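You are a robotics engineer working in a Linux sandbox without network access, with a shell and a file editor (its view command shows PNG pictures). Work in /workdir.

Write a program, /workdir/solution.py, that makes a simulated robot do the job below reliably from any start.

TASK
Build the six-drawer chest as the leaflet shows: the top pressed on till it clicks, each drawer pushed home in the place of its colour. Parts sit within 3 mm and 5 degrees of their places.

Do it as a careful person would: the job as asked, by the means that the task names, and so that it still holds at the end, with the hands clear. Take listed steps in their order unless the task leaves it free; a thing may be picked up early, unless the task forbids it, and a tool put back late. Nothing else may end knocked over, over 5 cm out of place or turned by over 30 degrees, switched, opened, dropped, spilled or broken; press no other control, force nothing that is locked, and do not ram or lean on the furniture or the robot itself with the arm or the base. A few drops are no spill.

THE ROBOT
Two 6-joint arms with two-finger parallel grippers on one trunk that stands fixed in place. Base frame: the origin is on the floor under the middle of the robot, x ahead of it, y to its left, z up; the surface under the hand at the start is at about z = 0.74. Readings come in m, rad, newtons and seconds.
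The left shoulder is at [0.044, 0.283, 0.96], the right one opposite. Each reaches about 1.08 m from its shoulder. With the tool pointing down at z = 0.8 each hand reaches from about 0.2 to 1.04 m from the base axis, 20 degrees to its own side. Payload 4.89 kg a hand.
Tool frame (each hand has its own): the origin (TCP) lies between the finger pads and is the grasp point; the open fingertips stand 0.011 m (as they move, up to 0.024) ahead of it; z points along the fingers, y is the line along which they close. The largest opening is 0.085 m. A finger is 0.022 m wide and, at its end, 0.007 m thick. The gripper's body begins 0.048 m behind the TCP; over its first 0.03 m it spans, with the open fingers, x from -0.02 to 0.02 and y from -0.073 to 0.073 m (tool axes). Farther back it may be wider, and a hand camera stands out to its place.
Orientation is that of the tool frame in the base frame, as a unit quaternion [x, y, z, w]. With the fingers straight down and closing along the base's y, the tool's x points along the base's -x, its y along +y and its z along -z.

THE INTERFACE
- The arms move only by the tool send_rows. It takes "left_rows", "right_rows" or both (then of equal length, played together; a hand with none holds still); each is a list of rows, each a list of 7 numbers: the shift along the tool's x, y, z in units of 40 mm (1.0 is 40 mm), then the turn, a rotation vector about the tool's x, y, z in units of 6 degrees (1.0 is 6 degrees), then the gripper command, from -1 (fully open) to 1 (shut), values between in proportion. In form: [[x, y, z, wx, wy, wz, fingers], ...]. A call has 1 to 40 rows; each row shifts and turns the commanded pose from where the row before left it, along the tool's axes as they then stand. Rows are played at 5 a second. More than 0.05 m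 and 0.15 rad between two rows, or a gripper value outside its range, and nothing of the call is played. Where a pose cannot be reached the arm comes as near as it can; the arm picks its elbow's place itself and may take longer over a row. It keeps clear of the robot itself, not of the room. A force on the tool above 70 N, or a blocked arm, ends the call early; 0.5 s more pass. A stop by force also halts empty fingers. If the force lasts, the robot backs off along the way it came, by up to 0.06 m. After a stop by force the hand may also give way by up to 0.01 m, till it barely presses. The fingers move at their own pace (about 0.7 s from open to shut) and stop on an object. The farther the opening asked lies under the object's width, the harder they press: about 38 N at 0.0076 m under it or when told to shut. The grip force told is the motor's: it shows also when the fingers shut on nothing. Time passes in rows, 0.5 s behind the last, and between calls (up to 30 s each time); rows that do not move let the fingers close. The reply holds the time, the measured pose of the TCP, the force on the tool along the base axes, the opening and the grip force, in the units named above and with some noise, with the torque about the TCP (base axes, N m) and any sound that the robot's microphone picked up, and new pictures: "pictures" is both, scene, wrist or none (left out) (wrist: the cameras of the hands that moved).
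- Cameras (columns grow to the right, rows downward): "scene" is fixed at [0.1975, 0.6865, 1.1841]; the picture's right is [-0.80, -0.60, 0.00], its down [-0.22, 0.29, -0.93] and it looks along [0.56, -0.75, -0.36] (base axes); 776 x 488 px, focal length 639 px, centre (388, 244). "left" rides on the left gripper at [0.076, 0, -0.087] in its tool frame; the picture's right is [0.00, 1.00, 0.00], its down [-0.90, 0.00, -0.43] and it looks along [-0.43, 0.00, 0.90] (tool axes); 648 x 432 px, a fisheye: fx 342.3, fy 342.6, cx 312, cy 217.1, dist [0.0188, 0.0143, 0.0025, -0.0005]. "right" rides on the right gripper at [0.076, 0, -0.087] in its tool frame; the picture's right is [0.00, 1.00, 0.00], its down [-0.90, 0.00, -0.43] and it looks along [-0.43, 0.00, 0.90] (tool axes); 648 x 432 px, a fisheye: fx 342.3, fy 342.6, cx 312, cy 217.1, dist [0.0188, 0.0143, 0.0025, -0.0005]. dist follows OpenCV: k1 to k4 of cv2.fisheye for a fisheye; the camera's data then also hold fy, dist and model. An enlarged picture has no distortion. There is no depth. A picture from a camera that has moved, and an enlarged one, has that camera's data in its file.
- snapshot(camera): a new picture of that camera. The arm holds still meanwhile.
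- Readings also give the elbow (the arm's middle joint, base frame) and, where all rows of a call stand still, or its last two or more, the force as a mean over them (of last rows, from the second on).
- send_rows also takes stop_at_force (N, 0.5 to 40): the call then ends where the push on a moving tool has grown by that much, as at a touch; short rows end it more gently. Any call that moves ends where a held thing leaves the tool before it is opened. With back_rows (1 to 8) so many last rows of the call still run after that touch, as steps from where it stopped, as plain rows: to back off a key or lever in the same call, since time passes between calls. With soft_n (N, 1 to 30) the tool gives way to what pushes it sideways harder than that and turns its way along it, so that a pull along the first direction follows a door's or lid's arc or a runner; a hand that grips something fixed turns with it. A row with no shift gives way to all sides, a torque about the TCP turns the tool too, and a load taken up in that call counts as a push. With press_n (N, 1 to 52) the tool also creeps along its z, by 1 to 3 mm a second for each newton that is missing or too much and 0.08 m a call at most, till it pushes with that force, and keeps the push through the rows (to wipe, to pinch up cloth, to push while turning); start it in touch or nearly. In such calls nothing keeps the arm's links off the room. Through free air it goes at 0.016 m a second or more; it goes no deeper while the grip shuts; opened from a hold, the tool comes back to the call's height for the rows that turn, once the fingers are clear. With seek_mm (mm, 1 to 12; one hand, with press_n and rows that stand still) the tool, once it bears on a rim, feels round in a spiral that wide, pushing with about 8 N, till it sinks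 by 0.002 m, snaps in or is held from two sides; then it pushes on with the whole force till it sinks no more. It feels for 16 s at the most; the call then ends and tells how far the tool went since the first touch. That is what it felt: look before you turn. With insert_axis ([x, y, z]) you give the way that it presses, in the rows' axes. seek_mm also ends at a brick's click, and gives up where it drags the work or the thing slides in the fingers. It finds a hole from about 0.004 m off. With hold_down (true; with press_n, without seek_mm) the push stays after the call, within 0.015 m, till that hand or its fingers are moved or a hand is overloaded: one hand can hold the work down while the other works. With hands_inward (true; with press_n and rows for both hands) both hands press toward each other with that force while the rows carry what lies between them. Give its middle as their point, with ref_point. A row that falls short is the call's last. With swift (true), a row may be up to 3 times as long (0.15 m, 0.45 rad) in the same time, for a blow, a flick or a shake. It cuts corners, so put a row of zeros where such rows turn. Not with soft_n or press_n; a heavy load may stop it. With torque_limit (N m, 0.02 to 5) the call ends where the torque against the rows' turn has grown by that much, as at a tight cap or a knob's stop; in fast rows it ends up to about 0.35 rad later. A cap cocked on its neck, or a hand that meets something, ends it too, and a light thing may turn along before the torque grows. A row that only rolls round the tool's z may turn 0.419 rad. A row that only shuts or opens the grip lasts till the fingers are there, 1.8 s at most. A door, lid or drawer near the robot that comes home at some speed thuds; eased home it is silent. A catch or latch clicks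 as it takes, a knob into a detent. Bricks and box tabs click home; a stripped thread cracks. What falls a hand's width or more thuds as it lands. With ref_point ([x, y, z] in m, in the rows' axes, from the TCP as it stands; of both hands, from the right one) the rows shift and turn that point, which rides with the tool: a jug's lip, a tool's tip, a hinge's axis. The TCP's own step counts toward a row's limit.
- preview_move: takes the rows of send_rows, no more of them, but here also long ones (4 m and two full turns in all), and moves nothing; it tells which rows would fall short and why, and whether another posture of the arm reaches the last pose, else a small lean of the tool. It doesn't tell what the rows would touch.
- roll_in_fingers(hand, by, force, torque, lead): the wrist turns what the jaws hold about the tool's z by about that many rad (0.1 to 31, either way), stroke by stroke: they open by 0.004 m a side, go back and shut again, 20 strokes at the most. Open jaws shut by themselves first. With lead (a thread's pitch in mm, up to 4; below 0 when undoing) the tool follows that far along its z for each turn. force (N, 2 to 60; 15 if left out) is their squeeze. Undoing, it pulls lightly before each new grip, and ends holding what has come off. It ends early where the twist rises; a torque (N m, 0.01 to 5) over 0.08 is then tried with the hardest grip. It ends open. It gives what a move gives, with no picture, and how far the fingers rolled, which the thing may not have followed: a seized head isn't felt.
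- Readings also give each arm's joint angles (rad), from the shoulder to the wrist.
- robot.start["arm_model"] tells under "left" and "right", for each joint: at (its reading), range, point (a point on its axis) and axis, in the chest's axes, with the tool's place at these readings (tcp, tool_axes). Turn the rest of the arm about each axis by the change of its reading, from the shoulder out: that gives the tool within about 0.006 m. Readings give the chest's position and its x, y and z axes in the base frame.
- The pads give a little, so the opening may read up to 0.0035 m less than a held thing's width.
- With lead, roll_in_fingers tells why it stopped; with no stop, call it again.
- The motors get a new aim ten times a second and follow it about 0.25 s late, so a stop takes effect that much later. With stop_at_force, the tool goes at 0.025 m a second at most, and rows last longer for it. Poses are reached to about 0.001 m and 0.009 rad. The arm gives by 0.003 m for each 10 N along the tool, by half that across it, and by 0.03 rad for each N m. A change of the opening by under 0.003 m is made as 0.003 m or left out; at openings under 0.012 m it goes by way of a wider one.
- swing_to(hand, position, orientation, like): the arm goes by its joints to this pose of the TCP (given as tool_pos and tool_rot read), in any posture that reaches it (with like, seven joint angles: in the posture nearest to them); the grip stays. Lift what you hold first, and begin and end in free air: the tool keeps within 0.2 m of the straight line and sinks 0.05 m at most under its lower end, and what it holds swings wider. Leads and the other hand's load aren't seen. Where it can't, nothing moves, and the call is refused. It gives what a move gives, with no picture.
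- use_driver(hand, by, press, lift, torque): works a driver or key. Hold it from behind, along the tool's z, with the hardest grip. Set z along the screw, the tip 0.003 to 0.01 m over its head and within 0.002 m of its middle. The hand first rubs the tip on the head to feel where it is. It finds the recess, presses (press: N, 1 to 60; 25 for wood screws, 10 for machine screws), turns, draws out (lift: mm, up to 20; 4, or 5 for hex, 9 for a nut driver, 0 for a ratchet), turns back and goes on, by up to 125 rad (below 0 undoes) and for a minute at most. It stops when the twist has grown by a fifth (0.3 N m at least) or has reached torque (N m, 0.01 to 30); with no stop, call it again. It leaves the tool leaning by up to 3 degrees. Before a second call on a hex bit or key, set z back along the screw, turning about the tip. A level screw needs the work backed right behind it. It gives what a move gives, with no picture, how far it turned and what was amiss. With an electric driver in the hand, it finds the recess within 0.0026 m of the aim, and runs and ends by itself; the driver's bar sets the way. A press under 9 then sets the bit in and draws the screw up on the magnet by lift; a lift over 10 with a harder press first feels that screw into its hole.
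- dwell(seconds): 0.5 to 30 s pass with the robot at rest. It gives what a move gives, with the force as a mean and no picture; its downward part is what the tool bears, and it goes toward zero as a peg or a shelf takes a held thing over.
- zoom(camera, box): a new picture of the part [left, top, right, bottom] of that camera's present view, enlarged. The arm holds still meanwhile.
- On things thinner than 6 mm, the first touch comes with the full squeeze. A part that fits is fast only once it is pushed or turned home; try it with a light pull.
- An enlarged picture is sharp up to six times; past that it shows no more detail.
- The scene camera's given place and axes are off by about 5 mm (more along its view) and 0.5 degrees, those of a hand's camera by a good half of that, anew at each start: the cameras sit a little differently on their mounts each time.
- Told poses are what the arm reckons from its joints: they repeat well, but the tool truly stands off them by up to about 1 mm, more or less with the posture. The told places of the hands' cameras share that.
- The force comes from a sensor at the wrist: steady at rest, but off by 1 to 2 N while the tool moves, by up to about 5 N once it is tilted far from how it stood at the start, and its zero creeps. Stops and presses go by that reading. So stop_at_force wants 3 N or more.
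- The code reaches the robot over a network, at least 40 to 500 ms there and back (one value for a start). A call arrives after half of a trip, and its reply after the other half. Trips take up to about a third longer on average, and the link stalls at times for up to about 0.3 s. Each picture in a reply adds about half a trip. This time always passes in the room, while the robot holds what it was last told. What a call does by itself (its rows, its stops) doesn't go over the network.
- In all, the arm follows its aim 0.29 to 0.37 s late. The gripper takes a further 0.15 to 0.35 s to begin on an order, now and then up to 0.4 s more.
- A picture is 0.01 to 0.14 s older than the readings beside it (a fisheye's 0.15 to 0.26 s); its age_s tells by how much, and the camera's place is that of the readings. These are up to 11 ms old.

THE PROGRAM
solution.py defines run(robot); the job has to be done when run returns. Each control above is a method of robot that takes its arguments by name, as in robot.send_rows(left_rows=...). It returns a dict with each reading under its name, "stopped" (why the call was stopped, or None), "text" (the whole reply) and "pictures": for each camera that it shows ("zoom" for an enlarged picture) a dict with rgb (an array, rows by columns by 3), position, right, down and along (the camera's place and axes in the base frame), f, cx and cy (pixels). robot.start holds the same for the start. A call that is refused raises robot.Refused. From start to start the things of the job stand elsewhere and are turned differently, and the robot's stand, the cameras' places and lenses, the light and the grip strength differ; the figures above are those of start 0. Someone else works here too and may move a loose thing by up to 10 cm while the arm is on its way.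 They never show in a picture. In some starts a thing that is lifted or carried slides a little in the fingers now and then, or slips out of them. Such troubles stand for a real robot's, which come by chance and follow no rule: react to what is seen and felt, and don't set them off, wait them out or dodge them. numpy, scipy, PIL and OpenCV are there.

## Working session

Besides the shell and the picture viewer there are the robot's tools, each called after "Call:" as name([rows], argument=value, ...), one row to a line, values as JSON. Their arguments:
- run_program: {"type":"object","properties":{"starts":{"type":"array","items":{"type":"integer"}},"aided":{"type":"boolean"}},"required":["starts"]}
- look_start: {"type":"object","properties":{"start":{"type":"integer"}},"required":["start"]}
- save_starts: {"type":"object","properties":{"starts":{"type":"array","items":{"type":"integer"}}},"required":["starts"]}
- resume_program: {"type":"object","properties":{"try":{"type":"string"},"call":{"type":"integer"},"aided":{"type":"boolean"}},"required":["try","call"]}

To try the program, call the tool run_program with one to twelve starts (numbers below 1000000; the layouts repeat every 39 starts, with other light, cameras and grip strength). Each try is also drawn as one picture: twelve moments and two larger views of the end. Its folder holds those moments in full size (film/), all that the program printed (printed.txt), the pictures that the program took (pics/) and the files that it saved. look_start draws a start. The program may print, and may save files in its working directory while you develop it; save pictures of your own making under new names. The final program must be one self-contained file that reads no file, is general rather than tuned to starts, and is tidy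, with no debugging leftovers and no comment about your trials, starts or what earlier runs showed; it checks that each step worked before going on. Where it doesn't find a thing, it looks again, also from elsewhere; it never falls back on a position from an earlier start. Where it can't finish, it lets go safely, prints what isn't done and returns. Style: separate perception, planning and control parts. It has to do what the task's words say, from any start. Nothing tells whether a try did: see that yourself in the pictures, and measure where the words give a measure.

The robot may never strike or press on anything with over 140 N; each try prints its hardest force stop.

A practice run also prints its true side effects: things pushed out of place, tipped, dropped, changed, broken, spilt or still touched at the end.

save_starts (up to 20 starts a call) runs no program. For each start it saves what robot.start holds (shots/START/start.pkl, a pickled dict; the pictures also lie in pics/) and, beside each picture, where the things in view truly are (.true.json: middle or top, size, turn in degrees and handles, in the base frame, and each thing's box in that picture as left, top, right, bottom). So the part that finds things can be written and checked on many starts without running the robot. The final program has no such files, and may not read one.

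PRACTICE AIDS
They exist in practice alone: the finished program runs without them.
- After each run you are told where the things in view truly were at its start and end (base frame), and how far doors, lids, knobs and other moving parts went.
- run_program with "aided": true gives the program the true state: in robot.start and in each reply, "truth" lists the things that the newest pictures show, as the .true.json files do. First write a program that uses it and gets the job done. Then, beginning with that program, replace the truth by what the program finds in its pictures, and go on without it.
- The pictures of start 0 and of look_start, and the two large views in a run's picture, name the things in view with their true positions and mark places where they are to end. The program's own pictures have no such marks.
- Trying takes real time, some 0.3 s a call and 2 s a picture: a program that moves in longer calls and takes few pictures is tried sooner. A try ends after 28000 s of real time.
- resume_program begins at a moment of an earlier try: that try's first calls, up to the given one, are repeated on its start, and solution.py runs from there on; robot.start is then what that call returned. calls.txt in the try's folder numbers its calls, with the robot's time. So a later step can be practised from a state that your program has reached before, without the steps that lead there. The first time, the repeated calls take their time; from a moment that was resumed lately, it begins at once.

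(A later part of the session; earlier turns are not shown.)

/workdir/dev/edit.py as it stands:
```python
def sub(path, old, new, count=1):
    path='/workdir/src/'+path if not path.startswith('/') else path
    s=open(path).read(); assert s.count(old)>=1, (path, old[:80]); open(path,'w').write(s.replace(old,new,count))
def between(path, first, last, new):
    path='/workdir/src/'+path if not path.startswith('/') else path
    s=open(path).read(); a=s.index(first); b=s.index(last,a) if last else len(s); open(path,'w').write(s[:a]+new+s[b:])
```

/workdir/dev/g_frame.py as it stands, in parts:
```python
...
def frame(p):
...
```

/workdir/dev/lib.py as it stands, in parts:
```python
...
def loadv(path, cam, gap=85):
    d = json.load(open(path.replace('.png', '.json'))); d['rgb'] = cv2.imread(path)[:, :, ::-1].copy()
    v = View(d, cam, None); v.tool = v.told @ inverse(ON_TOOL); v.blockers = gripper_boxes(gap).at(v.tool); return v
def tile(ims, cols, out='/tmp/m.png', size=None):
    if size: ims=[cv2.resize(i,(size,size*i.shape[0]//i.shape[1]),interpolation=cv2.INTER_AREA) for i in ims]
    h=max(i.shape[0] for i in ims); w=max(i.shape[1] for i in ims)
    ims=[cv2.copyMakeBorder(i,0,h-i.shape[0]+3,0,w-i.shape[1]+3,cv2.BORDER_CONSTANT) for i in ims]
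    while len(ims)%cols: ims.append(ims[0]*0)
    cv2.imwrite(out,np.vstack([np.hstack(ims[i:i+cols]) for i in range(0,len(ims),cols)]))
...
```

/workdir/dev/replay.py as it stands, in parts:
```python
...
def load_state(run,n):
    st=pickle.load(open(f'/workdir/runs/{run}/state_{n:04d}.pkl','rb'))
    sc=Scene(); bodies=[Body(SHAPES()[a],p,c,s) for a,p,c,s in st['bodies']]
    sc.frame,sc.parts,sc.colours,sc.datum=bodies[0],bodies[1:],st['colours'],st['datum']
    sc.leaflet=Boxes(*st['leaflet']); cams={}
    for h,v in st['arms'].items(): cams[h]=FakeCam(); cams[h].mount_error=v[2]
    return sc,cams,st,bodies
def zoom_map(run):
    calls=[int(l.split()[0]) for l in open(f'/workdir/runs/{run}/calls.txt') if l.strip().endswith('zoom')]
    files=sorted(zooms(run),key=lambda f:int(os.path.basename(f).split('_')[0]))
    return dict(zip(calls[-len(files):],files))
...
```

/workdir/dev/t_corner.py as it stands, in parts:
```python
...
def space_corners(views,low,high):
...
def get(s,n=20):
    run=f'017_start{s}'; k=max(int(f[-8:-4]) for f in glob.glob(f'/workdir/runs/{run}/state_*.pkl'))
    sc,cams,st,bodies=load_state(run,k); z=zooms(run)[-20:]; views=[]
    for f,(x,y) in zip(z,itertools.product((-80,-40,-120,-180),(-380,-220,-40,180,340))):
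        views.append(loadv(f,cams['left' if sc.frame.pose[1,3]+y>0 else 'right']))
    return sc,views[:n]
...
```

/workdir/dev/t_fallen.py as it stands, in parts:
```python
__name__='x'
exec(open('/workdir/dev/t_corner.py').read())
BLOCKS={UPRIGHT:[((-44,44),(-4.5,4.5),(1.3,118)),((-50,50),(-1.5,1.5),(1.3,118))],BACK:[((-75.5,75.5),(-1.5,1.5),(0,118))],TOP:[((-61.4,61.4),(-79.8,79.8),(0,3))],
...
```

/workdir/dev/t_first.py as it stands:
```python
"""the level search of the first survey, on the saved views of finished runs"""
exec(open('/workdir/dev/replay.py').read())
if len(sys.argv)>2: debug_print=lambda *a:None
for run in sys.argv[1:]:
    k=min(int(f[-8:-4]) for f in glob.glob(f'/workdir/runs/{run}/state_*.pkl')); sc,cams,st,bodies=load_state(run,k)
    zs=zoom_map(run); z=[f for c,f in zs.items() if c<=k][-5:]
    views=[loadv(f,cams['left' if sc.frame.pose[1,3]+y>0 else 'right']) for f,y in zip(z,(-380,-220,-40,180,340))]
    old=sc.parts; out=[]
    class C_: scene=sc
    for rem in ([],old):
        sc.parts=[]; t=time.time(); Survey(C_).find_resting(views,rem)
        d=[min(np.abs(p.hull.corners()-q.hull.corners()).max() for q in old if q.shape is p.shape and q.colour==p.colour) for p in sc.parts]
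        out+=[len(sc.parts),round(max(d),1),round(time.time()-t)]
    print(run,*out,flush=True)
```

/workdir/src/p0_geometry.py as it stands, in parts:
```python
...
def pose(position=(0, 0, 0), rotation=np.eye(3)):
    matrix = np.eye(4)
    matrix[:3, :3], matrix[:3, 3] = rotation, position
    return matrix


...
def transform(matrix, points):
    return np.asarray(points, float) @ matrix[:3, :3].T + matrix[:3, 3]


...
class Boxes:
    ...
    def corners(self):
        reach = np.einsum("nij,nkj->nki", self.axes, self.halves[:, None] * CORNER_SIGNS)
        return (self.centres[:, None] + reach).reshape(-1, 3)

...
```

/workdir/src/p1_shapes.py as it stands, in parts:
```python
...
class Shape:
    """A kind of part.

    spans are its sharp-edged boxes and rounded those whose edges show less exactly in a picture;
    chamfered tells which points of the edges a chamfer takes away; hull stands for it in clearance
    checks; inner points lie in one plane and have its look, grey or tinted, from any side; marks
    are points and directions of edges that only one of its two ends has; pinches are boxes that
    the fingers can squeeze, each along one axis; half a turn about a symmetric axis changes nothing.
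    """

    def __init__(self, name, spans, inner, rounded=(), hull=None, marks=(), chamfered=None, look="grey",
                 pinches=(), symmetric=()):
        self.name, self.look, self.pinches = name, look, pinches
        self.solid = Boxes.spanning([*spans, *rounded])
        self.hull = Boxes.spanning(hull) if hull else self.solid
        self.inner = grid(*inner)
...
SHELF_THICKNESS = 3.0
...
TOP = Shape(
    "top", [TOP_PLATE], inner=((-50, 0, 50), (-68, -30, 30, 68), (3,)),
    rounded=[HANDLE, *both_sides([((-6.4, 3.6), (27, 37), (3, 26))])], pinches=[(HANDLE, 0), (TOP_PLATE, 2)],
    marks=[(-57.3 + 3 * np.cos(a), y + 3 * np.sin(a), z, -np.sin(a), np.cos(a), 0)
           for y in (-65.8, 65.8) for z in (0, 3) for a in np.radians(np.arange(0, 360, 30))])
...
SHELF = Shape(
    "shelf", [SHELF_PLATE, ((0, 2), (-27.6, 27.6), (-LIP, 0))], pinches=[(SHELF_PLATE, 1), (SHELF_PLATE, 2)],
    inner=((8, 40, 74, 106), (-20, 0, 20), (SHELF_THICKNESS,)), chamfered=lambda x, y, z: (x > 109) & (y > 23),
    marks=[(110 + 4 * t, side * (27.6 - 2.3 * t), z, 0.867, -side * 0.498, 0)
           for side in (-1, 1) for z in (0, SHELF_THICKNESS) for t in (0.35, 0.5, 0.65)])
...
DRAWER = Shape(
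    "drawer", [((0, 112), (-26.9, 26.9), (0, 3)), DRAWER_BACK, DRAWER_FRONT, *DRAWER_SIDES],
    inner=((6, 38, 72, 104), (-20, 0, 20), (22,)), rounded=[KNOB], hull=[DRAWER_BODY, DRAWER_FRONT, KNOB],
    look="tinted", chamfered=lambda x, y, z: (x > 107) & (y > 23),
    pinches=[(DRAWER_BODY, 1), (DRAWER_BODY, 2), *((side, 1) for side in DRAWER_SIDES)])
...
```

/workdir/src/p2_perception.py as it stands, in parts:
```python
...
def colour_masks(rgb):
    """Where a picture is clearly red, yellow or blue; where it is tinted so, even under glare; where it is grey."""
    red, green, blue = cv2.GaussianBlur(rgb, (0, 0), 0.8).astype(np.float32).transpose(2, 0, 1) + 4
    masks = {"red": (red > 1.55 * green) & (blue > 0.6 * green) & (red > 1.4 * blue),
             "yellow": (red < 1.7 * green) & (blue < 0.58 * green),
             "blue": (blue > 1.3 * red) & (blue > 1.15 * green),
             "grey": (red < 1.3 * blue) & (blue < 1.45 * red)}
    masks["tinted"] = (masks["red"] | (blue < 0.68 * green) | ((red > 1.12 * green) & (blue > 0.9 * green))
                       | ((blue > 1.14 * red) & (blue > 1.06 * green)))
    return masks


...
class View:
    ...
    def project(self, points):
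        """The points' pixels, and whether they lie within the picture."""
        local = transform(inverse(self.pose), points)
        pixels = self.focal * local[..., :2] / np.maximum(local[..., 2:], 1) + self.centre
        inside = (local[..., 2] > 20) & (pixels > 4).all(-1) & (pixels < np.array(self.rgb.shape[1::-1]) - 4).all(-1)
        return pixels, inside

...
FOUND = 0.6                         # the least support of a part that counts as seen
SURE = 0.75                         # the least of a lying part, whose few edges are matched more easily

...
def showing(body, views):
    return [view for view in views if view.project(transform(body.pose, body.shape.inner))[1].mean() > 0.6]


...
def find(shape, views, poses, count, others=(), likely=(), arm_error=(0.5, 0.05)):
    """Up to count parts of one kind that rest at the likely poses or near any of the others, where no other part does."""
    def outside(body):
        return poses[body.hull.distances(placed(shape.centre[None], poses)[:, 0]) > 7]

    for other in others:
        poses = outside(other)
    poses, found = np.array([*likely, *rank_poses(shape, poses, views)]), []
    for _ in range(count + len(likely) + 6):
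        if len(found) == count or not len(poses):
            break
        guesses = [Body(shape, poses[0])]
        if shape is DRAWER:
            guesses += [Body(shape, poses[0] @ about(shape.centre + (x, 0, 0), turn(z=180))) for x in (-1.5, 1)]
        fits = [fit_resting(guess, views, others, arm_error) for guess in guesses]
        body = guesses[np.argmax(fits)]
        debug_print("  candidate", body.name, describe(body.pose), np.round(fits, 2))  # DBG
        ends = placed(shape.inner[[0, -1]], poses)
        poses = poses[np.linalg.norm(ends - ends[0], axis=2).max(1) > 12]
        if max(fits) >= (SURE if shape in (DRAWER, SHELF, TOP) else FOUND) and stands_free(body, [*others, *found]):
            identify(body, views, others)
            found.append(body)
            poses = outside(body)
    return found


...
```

```bash
cd /workdir; cat > /tmp/t.py <<'E'
exec(open('/workdir/dev/replay.py').read())
for run in sorted(os.listdir('runs')):
    if run[:3] not in('015','017'): continue
    k=min(int(f[-8:-4]) for f in glob.glob(f'/workdir/runs/{run}/state_*.pkl')); sc,cams,st,bodies=load_state(run,k)
    zs=zoom_map(run); z=[f for c,f in zs.items() if c<=k][-5:]
    views=[loadv(f,cams['left' if sc.frame.pose[1,3]+y>0 else 'right']) for f,y in zip(z,(-380,-220,-40,180,340))]
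    o={}
    for p in sc.parts:
        for v in showing(p,views):
            px,ins=v.project(transform(p.pose,p.shape.inner)); px=px[ins].astype(int)
            g=v.rgb.min(2); o.setdefault(p.shape.name,[]).append(np.median(g[px[:,1],px[:,0]])/np.median(v.rgb.max(2)))
    print(run,{k:(round(min(v),2).item(),round(max(v),2).item()) for k,v in o.items() if k!='drawer'})
E
python3 /tmp/t.py
```

```text
015_start1 {'upright': (0.61, 1.33), 'back sheet': (0.65, 0.75), 'top': (1.01, 1.01), 'shelf': (0.36, 2.11)}
015_start10 {'upright': (0.65, 1.35), 'back sheet': (0.69, 0.84), 'top': (0.87, 0.9), 'shelf': (1.76, 2.19)}
015_start11 {'upright': (0.71, 1.38), 'back sheet': (0.77, 0.95), 'top': (1.02, 1.03), 'shelf': (1.67, 1.93)}
015_start12 {'upright': (0.52, 1.25), 'back sheet': (0.97, 0.99), 'top': (0.86, 0.95), 'shelf': (1.43, 1.94)}
015_start13 {'upright': (0.71, 1.31), 'back sheet': (0.66, 0.78), 'top': (0.9, 0.92), 'shelf': (1.59, 1.88)}
015_start3 {'upright': (0.69, 1.35), 'back sheet': (0.69, 0.86), 'top': (0.91, 0.95), 'shelf': (0.42, 1.97)}
015_start4 {'upright': (0.49, 1.21), 'back sheet': (0.62, 0.72), 'top': (0.83, 0.87), 'shelf': (1.4, 1.99)}
015_start5 {'upright': (0.62, 1.37), 'back sheet': (0.73, 0.82), 'top': (0.89, 0.9), 'shelf': (0.36, 2.06)}
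015_start6 {'upright': (0.64, 1.28), 'back sheet': (0.65, 0.73), 'top': (0.87, 0.92), 'shelf': (1.66, 2.05)}
015_start7 {'upright': (0.63, 1.44), 'back sheet': (0.72, 0.9), 'top': (0.99, 1.07), 'shelf': (1.91, 2.27)}
015_start8 {'upright': (0.61, 1.24), 'back sheet': (0.61, 0.78), 'top': (0.89, 0.98), 'shelf': (1.65, 1.93)}
015_start9 {'upright': (0.71, 1.37), 'back sheet': (0.72, 0.86), 'top': (0.93, 0.93), 'shelf': (1.54, 1.95)}
017_start0 {'upright': (0.58, 1.32), 'back sheet': (0.69, 0.81), 'top': (0.95, 0.96), 'shelf': (1.5, 1.9)}
017_start12 {'upright': (0.51, 1.27), 'back sheet': (0.95, 0.99), 'top': (0.86, 0.94), 'shelf': (1.43, 1.96)}
017_start13 {'upright': (0.7, 1.32), 'back sheet': (0.64, 0.77), 'top': (0.9, 0.92), 'shelf': (1.66, 1.98)}
017_start14 {'upright': (0.47, 1.2), 'back sheet': (0.62, 0.74), 'top': (0.91, 1.02), 'shelf': (1.38, 2.04)}
017_start15 {'upright': (0.67, 1.34), 'back sheet': (0.65, 0.79), 'top': (0.98, 0.98), 'shelf': (1.78, 2.06)}
017_start16 {'upright': (0.66, 1.35), 'back sheet': (0.72, 0.92), 'top': (0.9, 0.91), 'shelf': (1.84, 2.25)}
017_start5 {'upright': (0.65, 1.34), 'back sheet': (0.72, 0.8), 'top': (0.82, 0.9), 'shelf': (1.76, 2.2)}
017_start6 {'upright': (0.62, 1.29), 'back sheet': (0.64, 0.73), 'top': (0.85, 0.91), 'shelf': (1.67, 2.1)}
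017_start7 {'upright': (0.62, 1.44), 'back sheet': (0.73, 0.88), 'top': (1.0, 1.09), 'shelf': (1.89, 2.3)}
017_start8 {'upright': (0.59, 1.24), 'back sheet': (0.59, 0.77), 'top': (0.88, 0.98), 'shelf': (0.37, 2.02)}
```

```bash
cd /workdir; python3 - <<'E'
exec(open('dev/edit.py').read())
sub('p2_perception.py','''    """Where a picture is clearly red, yellow or blue; where it is tinted so, even under glare; where it is grey."""''','''    """Where a picture is clearly red, yellow or blue; where it is tinted so, even under glare; where grey or white."""''')
sub('p2_perception.py','''    return masks
''','''    masks["white"] = masks["grey"] & (blue > min(np.median(red), 150))
    return masks
''')
sub('p1_shapes.py','''    inner=((8, 40, 74, 106), (-20, 0, 20), (SHELF_THICKNESS,)), chamfered=lambda x, y, z: (x > 109) & (y > 23),
''','''    inner=((8, 40, 74, 106), (-20, 0, 20), (SHELF_THICKNESS,)), look="white",
    chamfered=lambda x, y, z: (x > 109) & (y > 23),
''')
sub('p1_shapes.py','''have its look, grey or tinted, from any side; marks
    are points and directions of edges that only one of its two ends has; pinches are boxes that
    the fingers can squeeze, each along one axis; half a turn about a symmetric axis changes nothing.''','''have its look, grey, white or tinted, from any side;
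    marks are points and directions of edges that only one of its two ends has; pinches are boxes
    that the fingers can squeeze, each along one axis; half a turn about a symmetric axis changes nothing.''')
sub('p2_perception.py','''SURE = 0.75                         # the least of a lying part, whose few edges are matched more easily''','''FOUND_LEVEL = {DRAWER: 0.68, SHELF: 0.8, TOP: 0.8}      # less may mean that such a part does not lie level''')
sub('p2_perception.py','(SURE if shape in (DRAWER, SHELF, TOP) else FOUND)','FOUND_LEVEL.get(shape, FOUND)')
E
(python3 dev/t_first.py 015_start{1,3,4,5,6,7,8,9} 017_start{8,12,13} > /tmp/a.txt 2>&1 & python3 dev/t_first.py 015_start{10,11,12,13} 017_start{0,14,15,16} 016_start2 > /tmp/b.txt 2>&1; wait); cat /tmp/a.txt /tmp/b.txt
```

```text
015_start1 15 86.0 23 15 0.3 14
015_start3 15 86.0 27 15 86.0 17
015_start4 15 0.0 28 15 0.4 19
015_start5 15 86.2 25 15 0.5 15
015_start6 15 0.0 26 15 0.3 18
015_start7 15 0.0 27 15 0.3 16
015_start8 15 0.1 30 15 0.4 16
015_start9 15 0.0 25 15 0.5 13
017_start8 15 85.8 22 15 0.3 15
017_start12 15 0.1 18 15 0.3 11
017_start13 15 0.1 24 15 0.3 15
015_start10 15 0.0 22 15 0.6 13
015_start11 15 0.0 28 15 0.4 16
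015_start12 15 0.1 25 15 0.4 16
015_start13 15 0.0 28 15 0.3 16
017_start0 15 0.1 22 15 0.4 17
017_start14 15 0.0 32 15 0.4 22
017_start15 15 2.7 30 15 0.2 16
017_start16 15 0.1 25 15 0.4 13
016_start2 15 0.0 23 15 0.3 15
```

```bash
cd /workdir; cat > /tmp/t.py <<'E'
__name__='x'
exec(open('/workdir/dev/t_corner.py').read())
def rect(v,f,x0,x1,y0,y1,z,k):
    X,Y=np.meshgrid(np.arange(x1,x0,-1/k),np.arange(y1,y0,-1/k),indexing='ij')
    px,_=v.project(np.stack([X,Y,X*0+z],-1)+f); im=cv2.remap(v.rgb[:,:,::-1].copy(),np.float32(px[...,0]-.5),np.float32(px[...,1]-.5),cv2.INTER_CUBIC)
    for x in range(int(np.ceil(x0/20))*20,x1,20): cv2.line(im,(0,int((x1-x)*k)),(12,int((x1-x)*k)),(0,0,255),1); cv2.putText(im,str(x),(14,int((x1-x)*k)+4),0,.4,(0,0,255),1)
    for y in range(int(np.ceil(y0/20))*20,y1,20): cv2.line(im,(int((y1-y)*k),0),(int((y1-y)*k),12),(0,0,255),1); cv2.putText(im,str(y),(int((y1-y)*k)-12,24),0,.35,(0,0,255),1)
    return im
sc,views=get(6); f=sc.frame.pose[:3,3]
ims=[rect(views[4],f,-290,130,190,480,0,2),rect(views[4],f,-290,130,190,480,12,2),rect(views[4],f,-290,130,190,480,20,2),rect(views[0],f,-290,130,-520,-330,0,2)]
cv2.imwrite('/tmp/m.png',np.hstack(ims))
for s in (0,6,13,15):
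    sc,views=get(s); f=sc.frame.pose[:3,3]; C=space_corners(views); P=C[:,:3,3]-f
    for c in ((-235,440,0),(100,440,0),(-235,-440,0),(100,-440,0)):
        q=P[(np.linalg.norm((P-c)[:,:2],axis=1)<30)&(np.abs(P[:,2])<3)]
        print(s,len(q),np.median(q,0) if len(q) else None,end=' | ')
    print((sc.leaflet.corners()-f).min(0),(sc.leaflet.corners()-f).max(0))
E
python3 /tmp/t.py
```

```text
Traceback (most recent call last):
  File "/tmp/t.py", line 13, in <module>
    sc,views=get(s); f=sc.frame.pose[:3,3]; C=space_corners(views); P=C[:,:3,3]-f
                                              ~~~~~~~~~~~~~^^^^^^^
TypeError: space_corners() missing 2 required positional arguments: 'low' and 'high'
```

View /tmp/m.png

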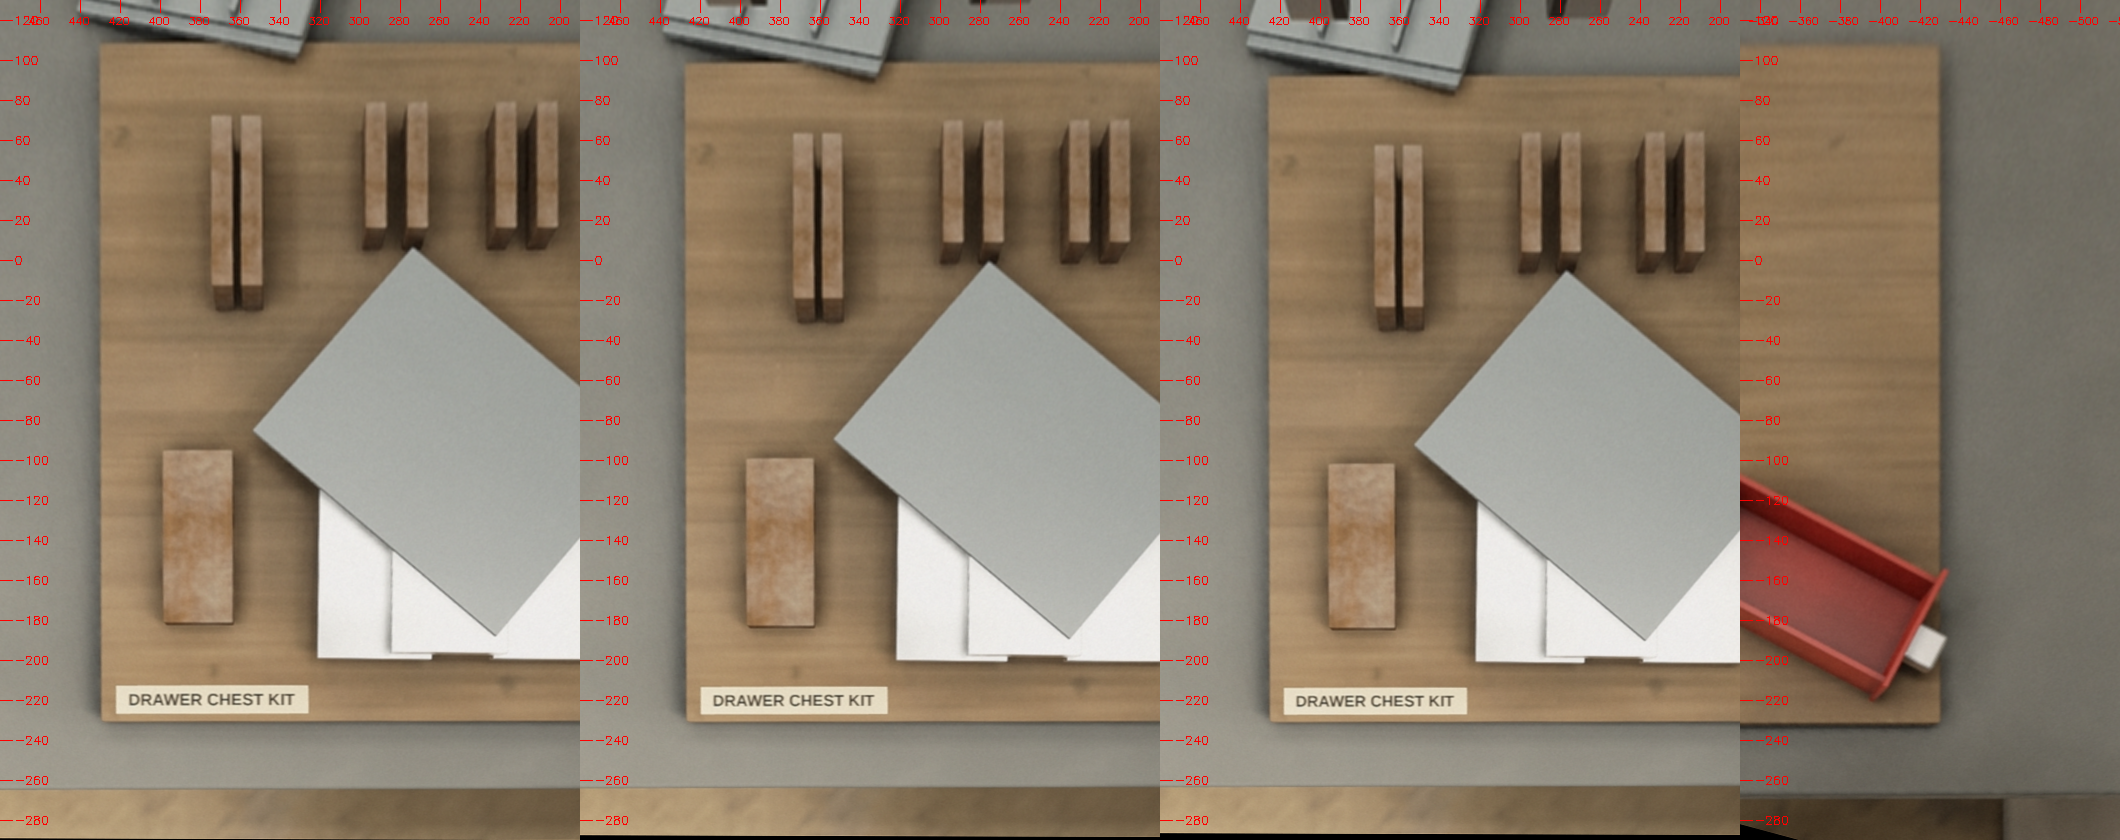

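```bash
cd /workdir; ls; wc -l src/*.py; cat src/p0_geometry.py
```

```text
dev
pics
runs
shots
solution.py
src
start0
    67 src/dbg.py
   157 src/p0_geometry.py
   215 src/p1_shapes.py
   551 src/p2_perception.py
   323 src/p3_planning.py
   137 src/p4_control.py
   226 src/p5_job.py
   155 src/p6_handle.py
   293 src/p7_build.py
  2124 total
"""Builds the six-drawer chest from its kit, in the order of the leaflet.

Lengths are in millimetres, angles in degrees, forces in newtons. A pose is a 4x4 matrix in the
robot's base frame unless it is said to be relative to something else.

The parts of the program: geometry, the kit's and the gripper's shapes, perception, planning,
control, and the job itself.
"""
import contextlib
import copy
import itertools
from dataclasses import dataclass

import cv2
import numpy as np
from scipy.spatial.transform import Rotation


class Trouble(Exception):
    """A step did not work; the message says what was seen or felt."""


class Lost(Trouble):
    """The part is no longer in the fingers."""

    def __init__(self, part, hand, taken_from):
        super().__init__(f"the {part.name} slipped out of the {hand} hand")
        self.part, self.taken_from = part, taken_from


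# ======================================================================================
# Geometry
# ======================================================================================

def pose(position=(0, 0, 0), rotation=np.eye(3)):
    matrix = np.eye(4)
    matrix[:3, :3], matrix[:3, 3] = rotation, position
    return matrix


def shift(x=0.0, y=0.0, z=0.0):
    return pose((x, y, z))


def turn(x=0.0, y=0.0, z=0.0):
    return pose(rotation=Rotation.from_rotvec([x, y, z], degrees=True).as_matrix())


def inverse(matrix):
    return pose(-matrix[:3, 3] @ matrix[:3, :3], matrix[:3, :3].T)


def about(pivot, motion):
    """The motion, done about a pivot instead of the origin."""
    return pose(pivot) @ motion @ pose(-np.asarray(pivot, float))


def transform(matrix, points):
    return np.asarray(points, float) @ matrix[:3, :3].T + matrix[:3, 3]


def offset(start, end):
    """The shift and the rotation vector from one pose to another, in the axes of the first."""
    step = inverse(start) @ end
    return step[:3, 3], Rotation.from_matrix(step[:3, :3]).as_rotvec(degrees=True)


def unit(vectors):
    return vectors / (np.linalg.norm(vectors, axis=-1, keepdims=True) + 1e-9)


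def heading(matrix):
    return np.degrees(np.arctan2(matrix[1, 0], matrix[0, 0]))


def wrap(angle):
    return (angle + 180) % 360 - 180


def spread(half_width, step):
    """Evenly spaced values about zero."""
    count = int(round(half_width / step))
    return np.arange(-count, count + 1) * float(step)


def grid(*values):
    """All combinations of the values, one to a row."""
    return np.array(list(itertools.product(*values)), float)


def tool_pose(point, yaw, pitch):
    """Fingers down at the point, leaning by pitch toward the direction yaw and closing across it."""
    return pose(point) @ turn(z=yaw) @ turn(y=180 - pitch)


CORNER_SIGNS = grid((-1, 1), (-1, 1), (-1, 1))


class Boxes:
    """A set of oriented boxes."""

    def __init__(self, centres, axes, halves):
        self.centres, self.axes, self.halves = centres, axes, halves

    @staticmethod
    def spanning(spans):
        """Boxes given by their x, y and z ranges."""
        spans = np.array(spans, float).reshape(-1, 3, 2)
        return Boxes(spans.mean(2), np.tile(np.eye(3), (len(spans), 1, 1)), np.ptp(spans, axis=2) / 2)

    @staticmethod
    def joined(sets):
        sets = [Boxes.spanning([]), *sets]
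        return Boxes(*(np.concatenate([getattr(boxes, field) for boxes in sets])
                       for field in ("centres", "axes", "halves")))

    def at(self, matrix):
        return Boxes(transform(matrix, self.centres), matrix[:3, :3] @ self.axes, self.halves)

    def corners(self):
        reach = np.einsum("nij,nkj->nki", self.axes, self.halves[:, None] * CORNER_SIGNS)
        return (self.centres[:, None] + reach).reshape(-1, 3)

    def distances(self, points):
        """A lower bound on how far each point lies outside all the boxes."""
        local = np.einsum("mij,nmi->nmj", self.axes, points[:, None] - self.centres)
        return (np.abs(local) - self.halves).max(2).min(1)

    def hide(self, points, eye):
        """Which of the points the boxes hide from the eye."""
        hidden = np.zeros(len(points), bool)
        rays = points - eye
        for centre, axes, half in zip(self.centres, self.axes, self.halves - 0.04):
            origin = (eye - centre) @ axes
            pace = 1 / (axes.T @ rays.T + 1e-9)
            first, second = (-half - origin)[:, None] * pace, (half - origin)[:, None] * pace
            enter, leave = np.minimum(first, second).max(0), np.maximum(first, second).min(0)
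            hidden |= (enter < leave) & (enter > 0) & (enter < 1)
        return hidden

    def clearance(self, other, enough=60.0):
        """A lower bound on the distance to other boxes, by separating axes; negative on overlap."""
        between = other.centres[None] - self.centres[:, None]
        along = np.abs(np.einsum("mij,nmi->nmj", other.axes, between)) - other.halves
        near = along.max(2, initial=-np.inf) - np.linalg.norm(self.halves, axis=1)[:, None] < enough
        mine, theirs = np.nonzero(near)
        if not len(mine):
            return enough
        own, foreign = self.axes[mine].swapaxes(1, 2), other.axes[theirs].swapaxes(1, 2)
        crossed = np.cross(own[:, :, None], foreign[:, None]).reshape(-1, 9, 3)
        axes = np.concatenate([own, foreign, crossed], 1)
        length = np.linalg.norm(axes, axis=2)
        gaps = (np.abs(axes @ between[mine, theirs][..., None])
                - np.abs(axes @ self.axes[mine]) @ self.halves[mine][..., None]
                - np.abs(axes @ other.axes[theirs]) @ other.halves[theirs][..., None])[..., 0]
        gaps = np.where(length > 1e-3, gaps / np.maximum(length, 1e-3), -np.inf)
        return min(gaps.max(1).min(), enough)
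```

```bash
cd /workdir; cat src/p1_shapes.py
```

```text
# ======================================================================================
# Shapes of the kit's parts and of the gripper
# ======================================================================================

def sharp_edges(spans, step=2.0):
    """Points along the edges of a union of boxes.

    Each row holds a point, the edge's direction, the normals of the two faces that meet there,
    and 1 where the edge is convex.
    """
    spans = np.sort(np.array(spans, float), axis=2)
    low, high = spans[..., 0], spans[..., 1]
    axes = np.eye(3)
    rows = []
    for span, axis, ends in itertools.product(spans, range(3), itertools.product((0, 1), repeat=2)):
        across = [(axis + 1) % 3, (axis + 2) % 3]
        count = int(np.ptp(span[axis]) / step)
        points = np.zeros((count, 3))
        points[:, axis] = span[axis, 0] + (np.arange(count) + 0.5) / max(count, 1) * np.ptp(span[axis])
        points[:, across] = span[across, ends]
        sides = np.array([(a * axes[across[0]], b * axes[across[1]]) for a in (-1, 1) for b in (-1, 1)])
        probes = (points[:, None] + 0.03 * sides.sum(1))[:, :, None]
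        filled = ((probes > low) & (probes < high)).all(3).any(2)
        for point, quarters in zip(points, filled):
            if quarters.sum() == 1:
                rows.append([*point, *axes[axis], *-sides[quarters.argmax()].ravel(), 1])
            elif quarters.sum() == 3:
                rows.append([*point, *axes[axis], *sides[quarters.argmin()].ravel(), 0])
    return np.unique(np.round(rows, 3), axis=0)


def both_sides(spans):
    """The boxes and their mirror images across y = 0."""
    return [(x, (side * y[0], side * y[1]), z) for x, y, z in spans for side in (-1, 1)]


def corner_frames(boxes):
    """A pose at each corner of the boxes' larger faces, with x and y along the two edges."""
    frames = []
    for centre, half, signs in ((*box, signs) for box in zip(boxes.centres, boxes.halves) for signs in CORNER_SIGNS):
        for first, second in itertools.permutations(-np.diag(signs)[half > 14], 2):
            frames.append(pose(centre + signs * half, np.array([first, second, np.cross(first, second)]).T))
    return np.array(frames)


class Shape:
    """A kind of part.

    spans are its sharp-edged boxes and rounded those whose edges show less exactly in a picture;
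    chamfered tells which points of the edges a chamfer takes away; hull stands for it in clearance
    checks; inner points lie in one plane and have its look, grey, white or tinted, from any side;
    marks are points and directions of edges that only one of its two ends has; pinches are boxes
    that the fingers can squeeze, each along one axis; half a turn about a symmetric axis changes nothing.
    """

    def __init__(self, name, spans, inner, rounded=(), hull=None, marks=(), chamfered=None, look="grey",
                 pinches=(), symmetric=()):
        self.name, self.look, self.pinches = name, look, pinches
        self.solid = Boxes.spanning([*spans, *rounded])
        self.hull = Boxes.spanning(hull) if hull else self.solid
        self.inner = grid(*inner)
        self.centre = self.inner.mean(0)
        self.normal = 1.0 * (np.ptp(self.inner, axis=0) == 0)
        self.marks = np.array(marks, float).reshape(-1, 6)
        edges = sharp_edges(spans)
        if chamfered:
            edges = edges[~chamfered(edges[:, 0], np.abs(edges[:, 1]), edges[:, 2])]
        self.edges = np.vstack([edges[:, :6], self.marks])
        self.all_edges = np.vstack([self.edges, sharp_edges(rounded)[:, :6]]) if rounded else self.edges
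        convex = edges[edges[:, 12] > 0]
        self.outline = convex[np.random.default_rng(0).permutation(len(convex))[:240]]
        self.corners = corner_frames(self.hull)
        self.half_turns = [about(self.hull.centres[0], turn(*180 * axis)) for axis in np.eye(3)]
        self.symmetries = [np.eye(4), *(self.half_turns[axis] for axis in symmetric)]


TABLE_HEIGHT = 740.0
BOARD_THICKNESS = 12.0
FLOOR = 10.0                        # top of the frame's base
POST_TOP = 130.0
POST_ROWS = (-65.8, 0.0, 65.8)
FRONT = -61.35                      # face of the front posts
COLUMNS = (32.9, -32.9)             # middles of the left and the right opening
RIB_TOPS = (48.0, 89.0)
SHELF_THICKNESS = 3.0
LIP = 5.0                           # hangs down from a shelf's front edge
RISER_HEIGHT = 12.0                 # shelves lie this high above the kit's board
RACK_HEIGHT = 20.0


def frame_shape():
    """The frame; its origin is under the middle of its base, and x points to its back."""
    posts, mouth = (FLOOR, POST_TOP), (FLOOR, POST_TOP - 2)
    base = ((-61.3, 61.3), (-79.8, 79.8), (0, FLOOR))
    spans, hull = [base], [base]
    for y, (outer, wide, narrow, inner) in itertools.product(
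            POST_ROWS, ((FRONT, -52.7, -51.9, -45.85), (52.35, 49.7, 48.85, 42.85))):
        hull.append(((outer, inner), (y - 4.5, y + 4.5), posts))
        spans += [((outer, wide), (y - 4.5, y + 4.5), posts), ((wide, narrow), (y - 2.92, y + 2.92), mouth)]
        for side in (-1, 1):
            spans += [((wide, inner), (y + side * 2.92, y + side * 4.5), posts),
                      ((narrow, inner), (y + side * 2.07, y + side * 2.92), mouth)]
    spans += both_sides([((48.35, 61.35), (75.75, 79.8), posts), ((48.35, 52.55), (70.3, 75.75), posts),
                         ((56.65, 61.35), (70.3, 75.75), posts)])
    pins_and_blocks = both_sides([((-59.8, -54.8), (63.3, 68.3), (POST_TOP, POST_TOP + 8)),
                                  ((-71, -62), (68, 89), (0, 8)), ((-62, -50), (80.3, 89), (0, 8)),
                                  ((62, 71), (68, 89), (0, 8)), ((50, 62), (80.3, 89), (0, 8))])
    hull += both_sides([((48.35, 61.35), (70.3, 79.8), posts)]) + pins_and_blocks
    return Shape("frame", spans, ((-45, 0, 45), (-55, -25, 25, 55), (FLOOR,)), pins_and_blocks, hull)


FRAME = frame_shape()

# The two kinds of plate have their origin in the middle of the lower edge and x along it.
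UPRIGHT_BODY = ((-44, 44), (-4.5, 4.5), (1.3, 118))
UPRIGHT = Shape(
    "upright",
    [UPRIGHT_BODY, ((-50, 50), (-1.5, 1.5), (1.3, 118)),
     *(((-42.5, 42.5), (-9.5, 9.5), (z - 4.3, z - 1.8)) for z in (38, 79)),
     *(((-41, 41), (-8.1, 8.1), (z - 1.8, z)) for z in (38, 79))],
    inner=((-38, 0, 38), (0,), (50, 85, 112)), rounded=[((-48, 48), (-0.5, 0.5), (0, 1.3))],
    chamfered=lambda x, y, z: (y < 9) & (y > 4.4) & np.isclose(z % 41, 36.2), symmetric=[2],
    pinches=[(UPRIGHT_BODY, 1), (((-41, 41), (-9.5, 9.5), (33.7, 79)), 2)])
BACK_SHEET = ((-75.5, 75.5), (-1.5, 1.5), (0, 118))
BACK = Shape("back sheet", [BACK_SHEET], inner=((-65, 0, 65), (0,), (50, 85, 112)),
             pinches=[(BACK_SHEET, 1)], symmetric=[0, 1, 2])

TOP_PLATE, HANDLE = ((-61.4, 61.4), (-79.8, 79.8), (0, 3)), ((-8.4, 5.6), (-40, 40), (26, 36))
TOP = Shape(
    "top", [TOP_PLATE], inner=((-50, 0, 50), (-68, -30, 30, 68), (3,)),
    rounded=[HANDLE, *both_sides([((-6.4, 3.6), (27, 37), (3, 26))])], pinches=[(HANDLE, 0), (TOP_PLATE, 2)],
    marks=[(-57.3 + 3 * np.cos(a), y + 3 * np.sin(a), z, -np.sin(a), np.cos(a), 0)
           for y in (-65.8, 65.8) for z in (0, 3) for a in np.radians(np.arange(0, 360, 30))])

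# Shelves and drawers have their origin at the lower front edge of what slides in, and x to the back.
SHELF_PLATE = ((0, 114), (-27.6, 27.6), (0, SHELF_THICKNESS))
SHELF = Shape(
    "shelf", [SHELF_PLATE, ((0, 2), (-27.6, 27.6), (-LIP, 0))], pinches=[(SHELF_PLATE, 1), (SHELF_PLATE, 2)],
    inner=((8, 40, 74, 106), (-20, 0, 20), (SHELF_THICKNESS,)), look="white",
    chamfered=lambda x, y, z: (x > 109) & (y > 23),
    marks=[(110 + 4 * t, side * (27.6 - 2.3 * t), z, 0.867, -side * 0.498, 0)
           for side in (-1, 1) for z in (0, SHELF_THICKNESS) for t in (0.35, 0.5, 0.65)])
KNOB = ((-18.4, -2.4), (-9, 9), (13, 23))
DRAWER_BODY, DRAWER_FRONT = ((0, 112), (-26.9, 26.9), (0, 30)), ((-2.4, 0), (-29.75, 29.75), (0, 36))
DRAWER_BACK, DRAWER_SIDES = ((106, 112), (-26.9, 26.9), (3, 30)), both_sides([((0, 106), (24.4, 26.9), (3, 30))])
DRAWER = Shape(
    "drawer", [((0, 112), (-26.9, 26.9), (0, 3)), DRAWER_BACK, DRAWER_FRONT, *DRAWER_SIDES],
    inner=((6, 38, 72, 104), (-20, 0, 20), (22,)), rounded=[KNOB], hull=[DRAWER_BODY, DRAWER_FRONT, KNOB],
    look="tinted", chamfered=lambda x, y, z: (x > 107) & (y > 23),
    pinches=[(DRAWER_BODY, 1), (DRAWER_BODY, 2), *((side, 1) for side in DRAWER_SIDES)])
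DRAWER_COLOURS = ("red", "yellow", "blue")
KIT = {DRAWER: 6, UPRIGHT: 3, BACK: 1, TOP: 1, SHELF: 4}

# The racks and risers, relative to the parts that come on them.
STANDS = {UPRIGHT: [((-50, 50), (-20, 20), (0, RACK_HEIGHT))], BACK: [((-60, 60), (-20, 20), (0, RACK_HEIGHT))],
          SHELF: [((0, 114), (-28, 28), (-RISER_HEIGHT, 0))]}


@dataclass(eq=False)
class Body:
    """One part, where it was last seen."""
    shape: Shape
    pose: np.ndarray
    colour: str = "grey"
    seat: np.ndarray = None         # its place relative to the frame, once it is built in

    @property
    def name(self):
        return self.shape.name if self.colour == "grey" else f"{self.colour} {self.shape.name}"

    @property
    def centre(self):
        return transform(self.pose, self.shape.centre)

    @property
    def hull(self):
        return self.shape.hull.at(self.pose)

    @property
    def solid(self):
        return self.shape.solid.at(self.pose)


def assembled(parts):
    """The shape of the frame with parts built in; of theirs, it has the edges that have no play."""
    shape = copy.copy(FRAME)
    shape.solid = Boxes.joined([FRAME.solid, *(part.shape.solid.at(part.seat) for part in parts)])
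    for part in parts:
        if part.shape in (TOP, SHELF):
            edges = part.shape.edges[part.shape.edges[:, 4] > 0.999]
            shape.edges = np.vstack([shape.edges, edges + (*part.seat[:3, 3], 0, 0, 0)])
    return shape


FULL_OPENING = 85.2


def fingertip(opening):
    """How far the fingertips stand ahead of the TCP; they swing on links of 57 mm."""
    return 57 * np.sqrt(1 - (opening / 114 - 0.096) ** 2) - 32.2


def gripper_boxes(opening):
    """The gripper with its camera and the wrist behind it, in the tool frame."""
    inner, tip = opening / 2, fingertip(opening)
    width = np.interp(opening, (0, 21, 59, 85), (63, 66, 70, 76))
    fingers = both_sides([((-11, 11), (inner, inner + 7.5), (tip - 6, tip)),
                          ((-11, 11), (inner, inner + 13.5), (tip - 38, tip - 6)),
                          ((-15, 15), (inner, inner + 22), (tip - 45, tip - 38)),
                          ((-20, 20), (inner, inner + 34), (-48, tip - 45))])
    return Boxes.spanning(fingers + [
        ((-20, 20), (-width, width), (-78, -48)), ((-32, 32), (-width, width), (-103, -78)),
        ((-40, 40), (-40, 40), (-182, -103)), ((-60, 60), (-60, 60), (-302, -182)),
        ((-58, -33), (-19, 19), (-122, -82)),
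        ((63, 102), (-16, 16), (-118, -81)), ((30, 63), (-16, 16), (-118, -97))])
```

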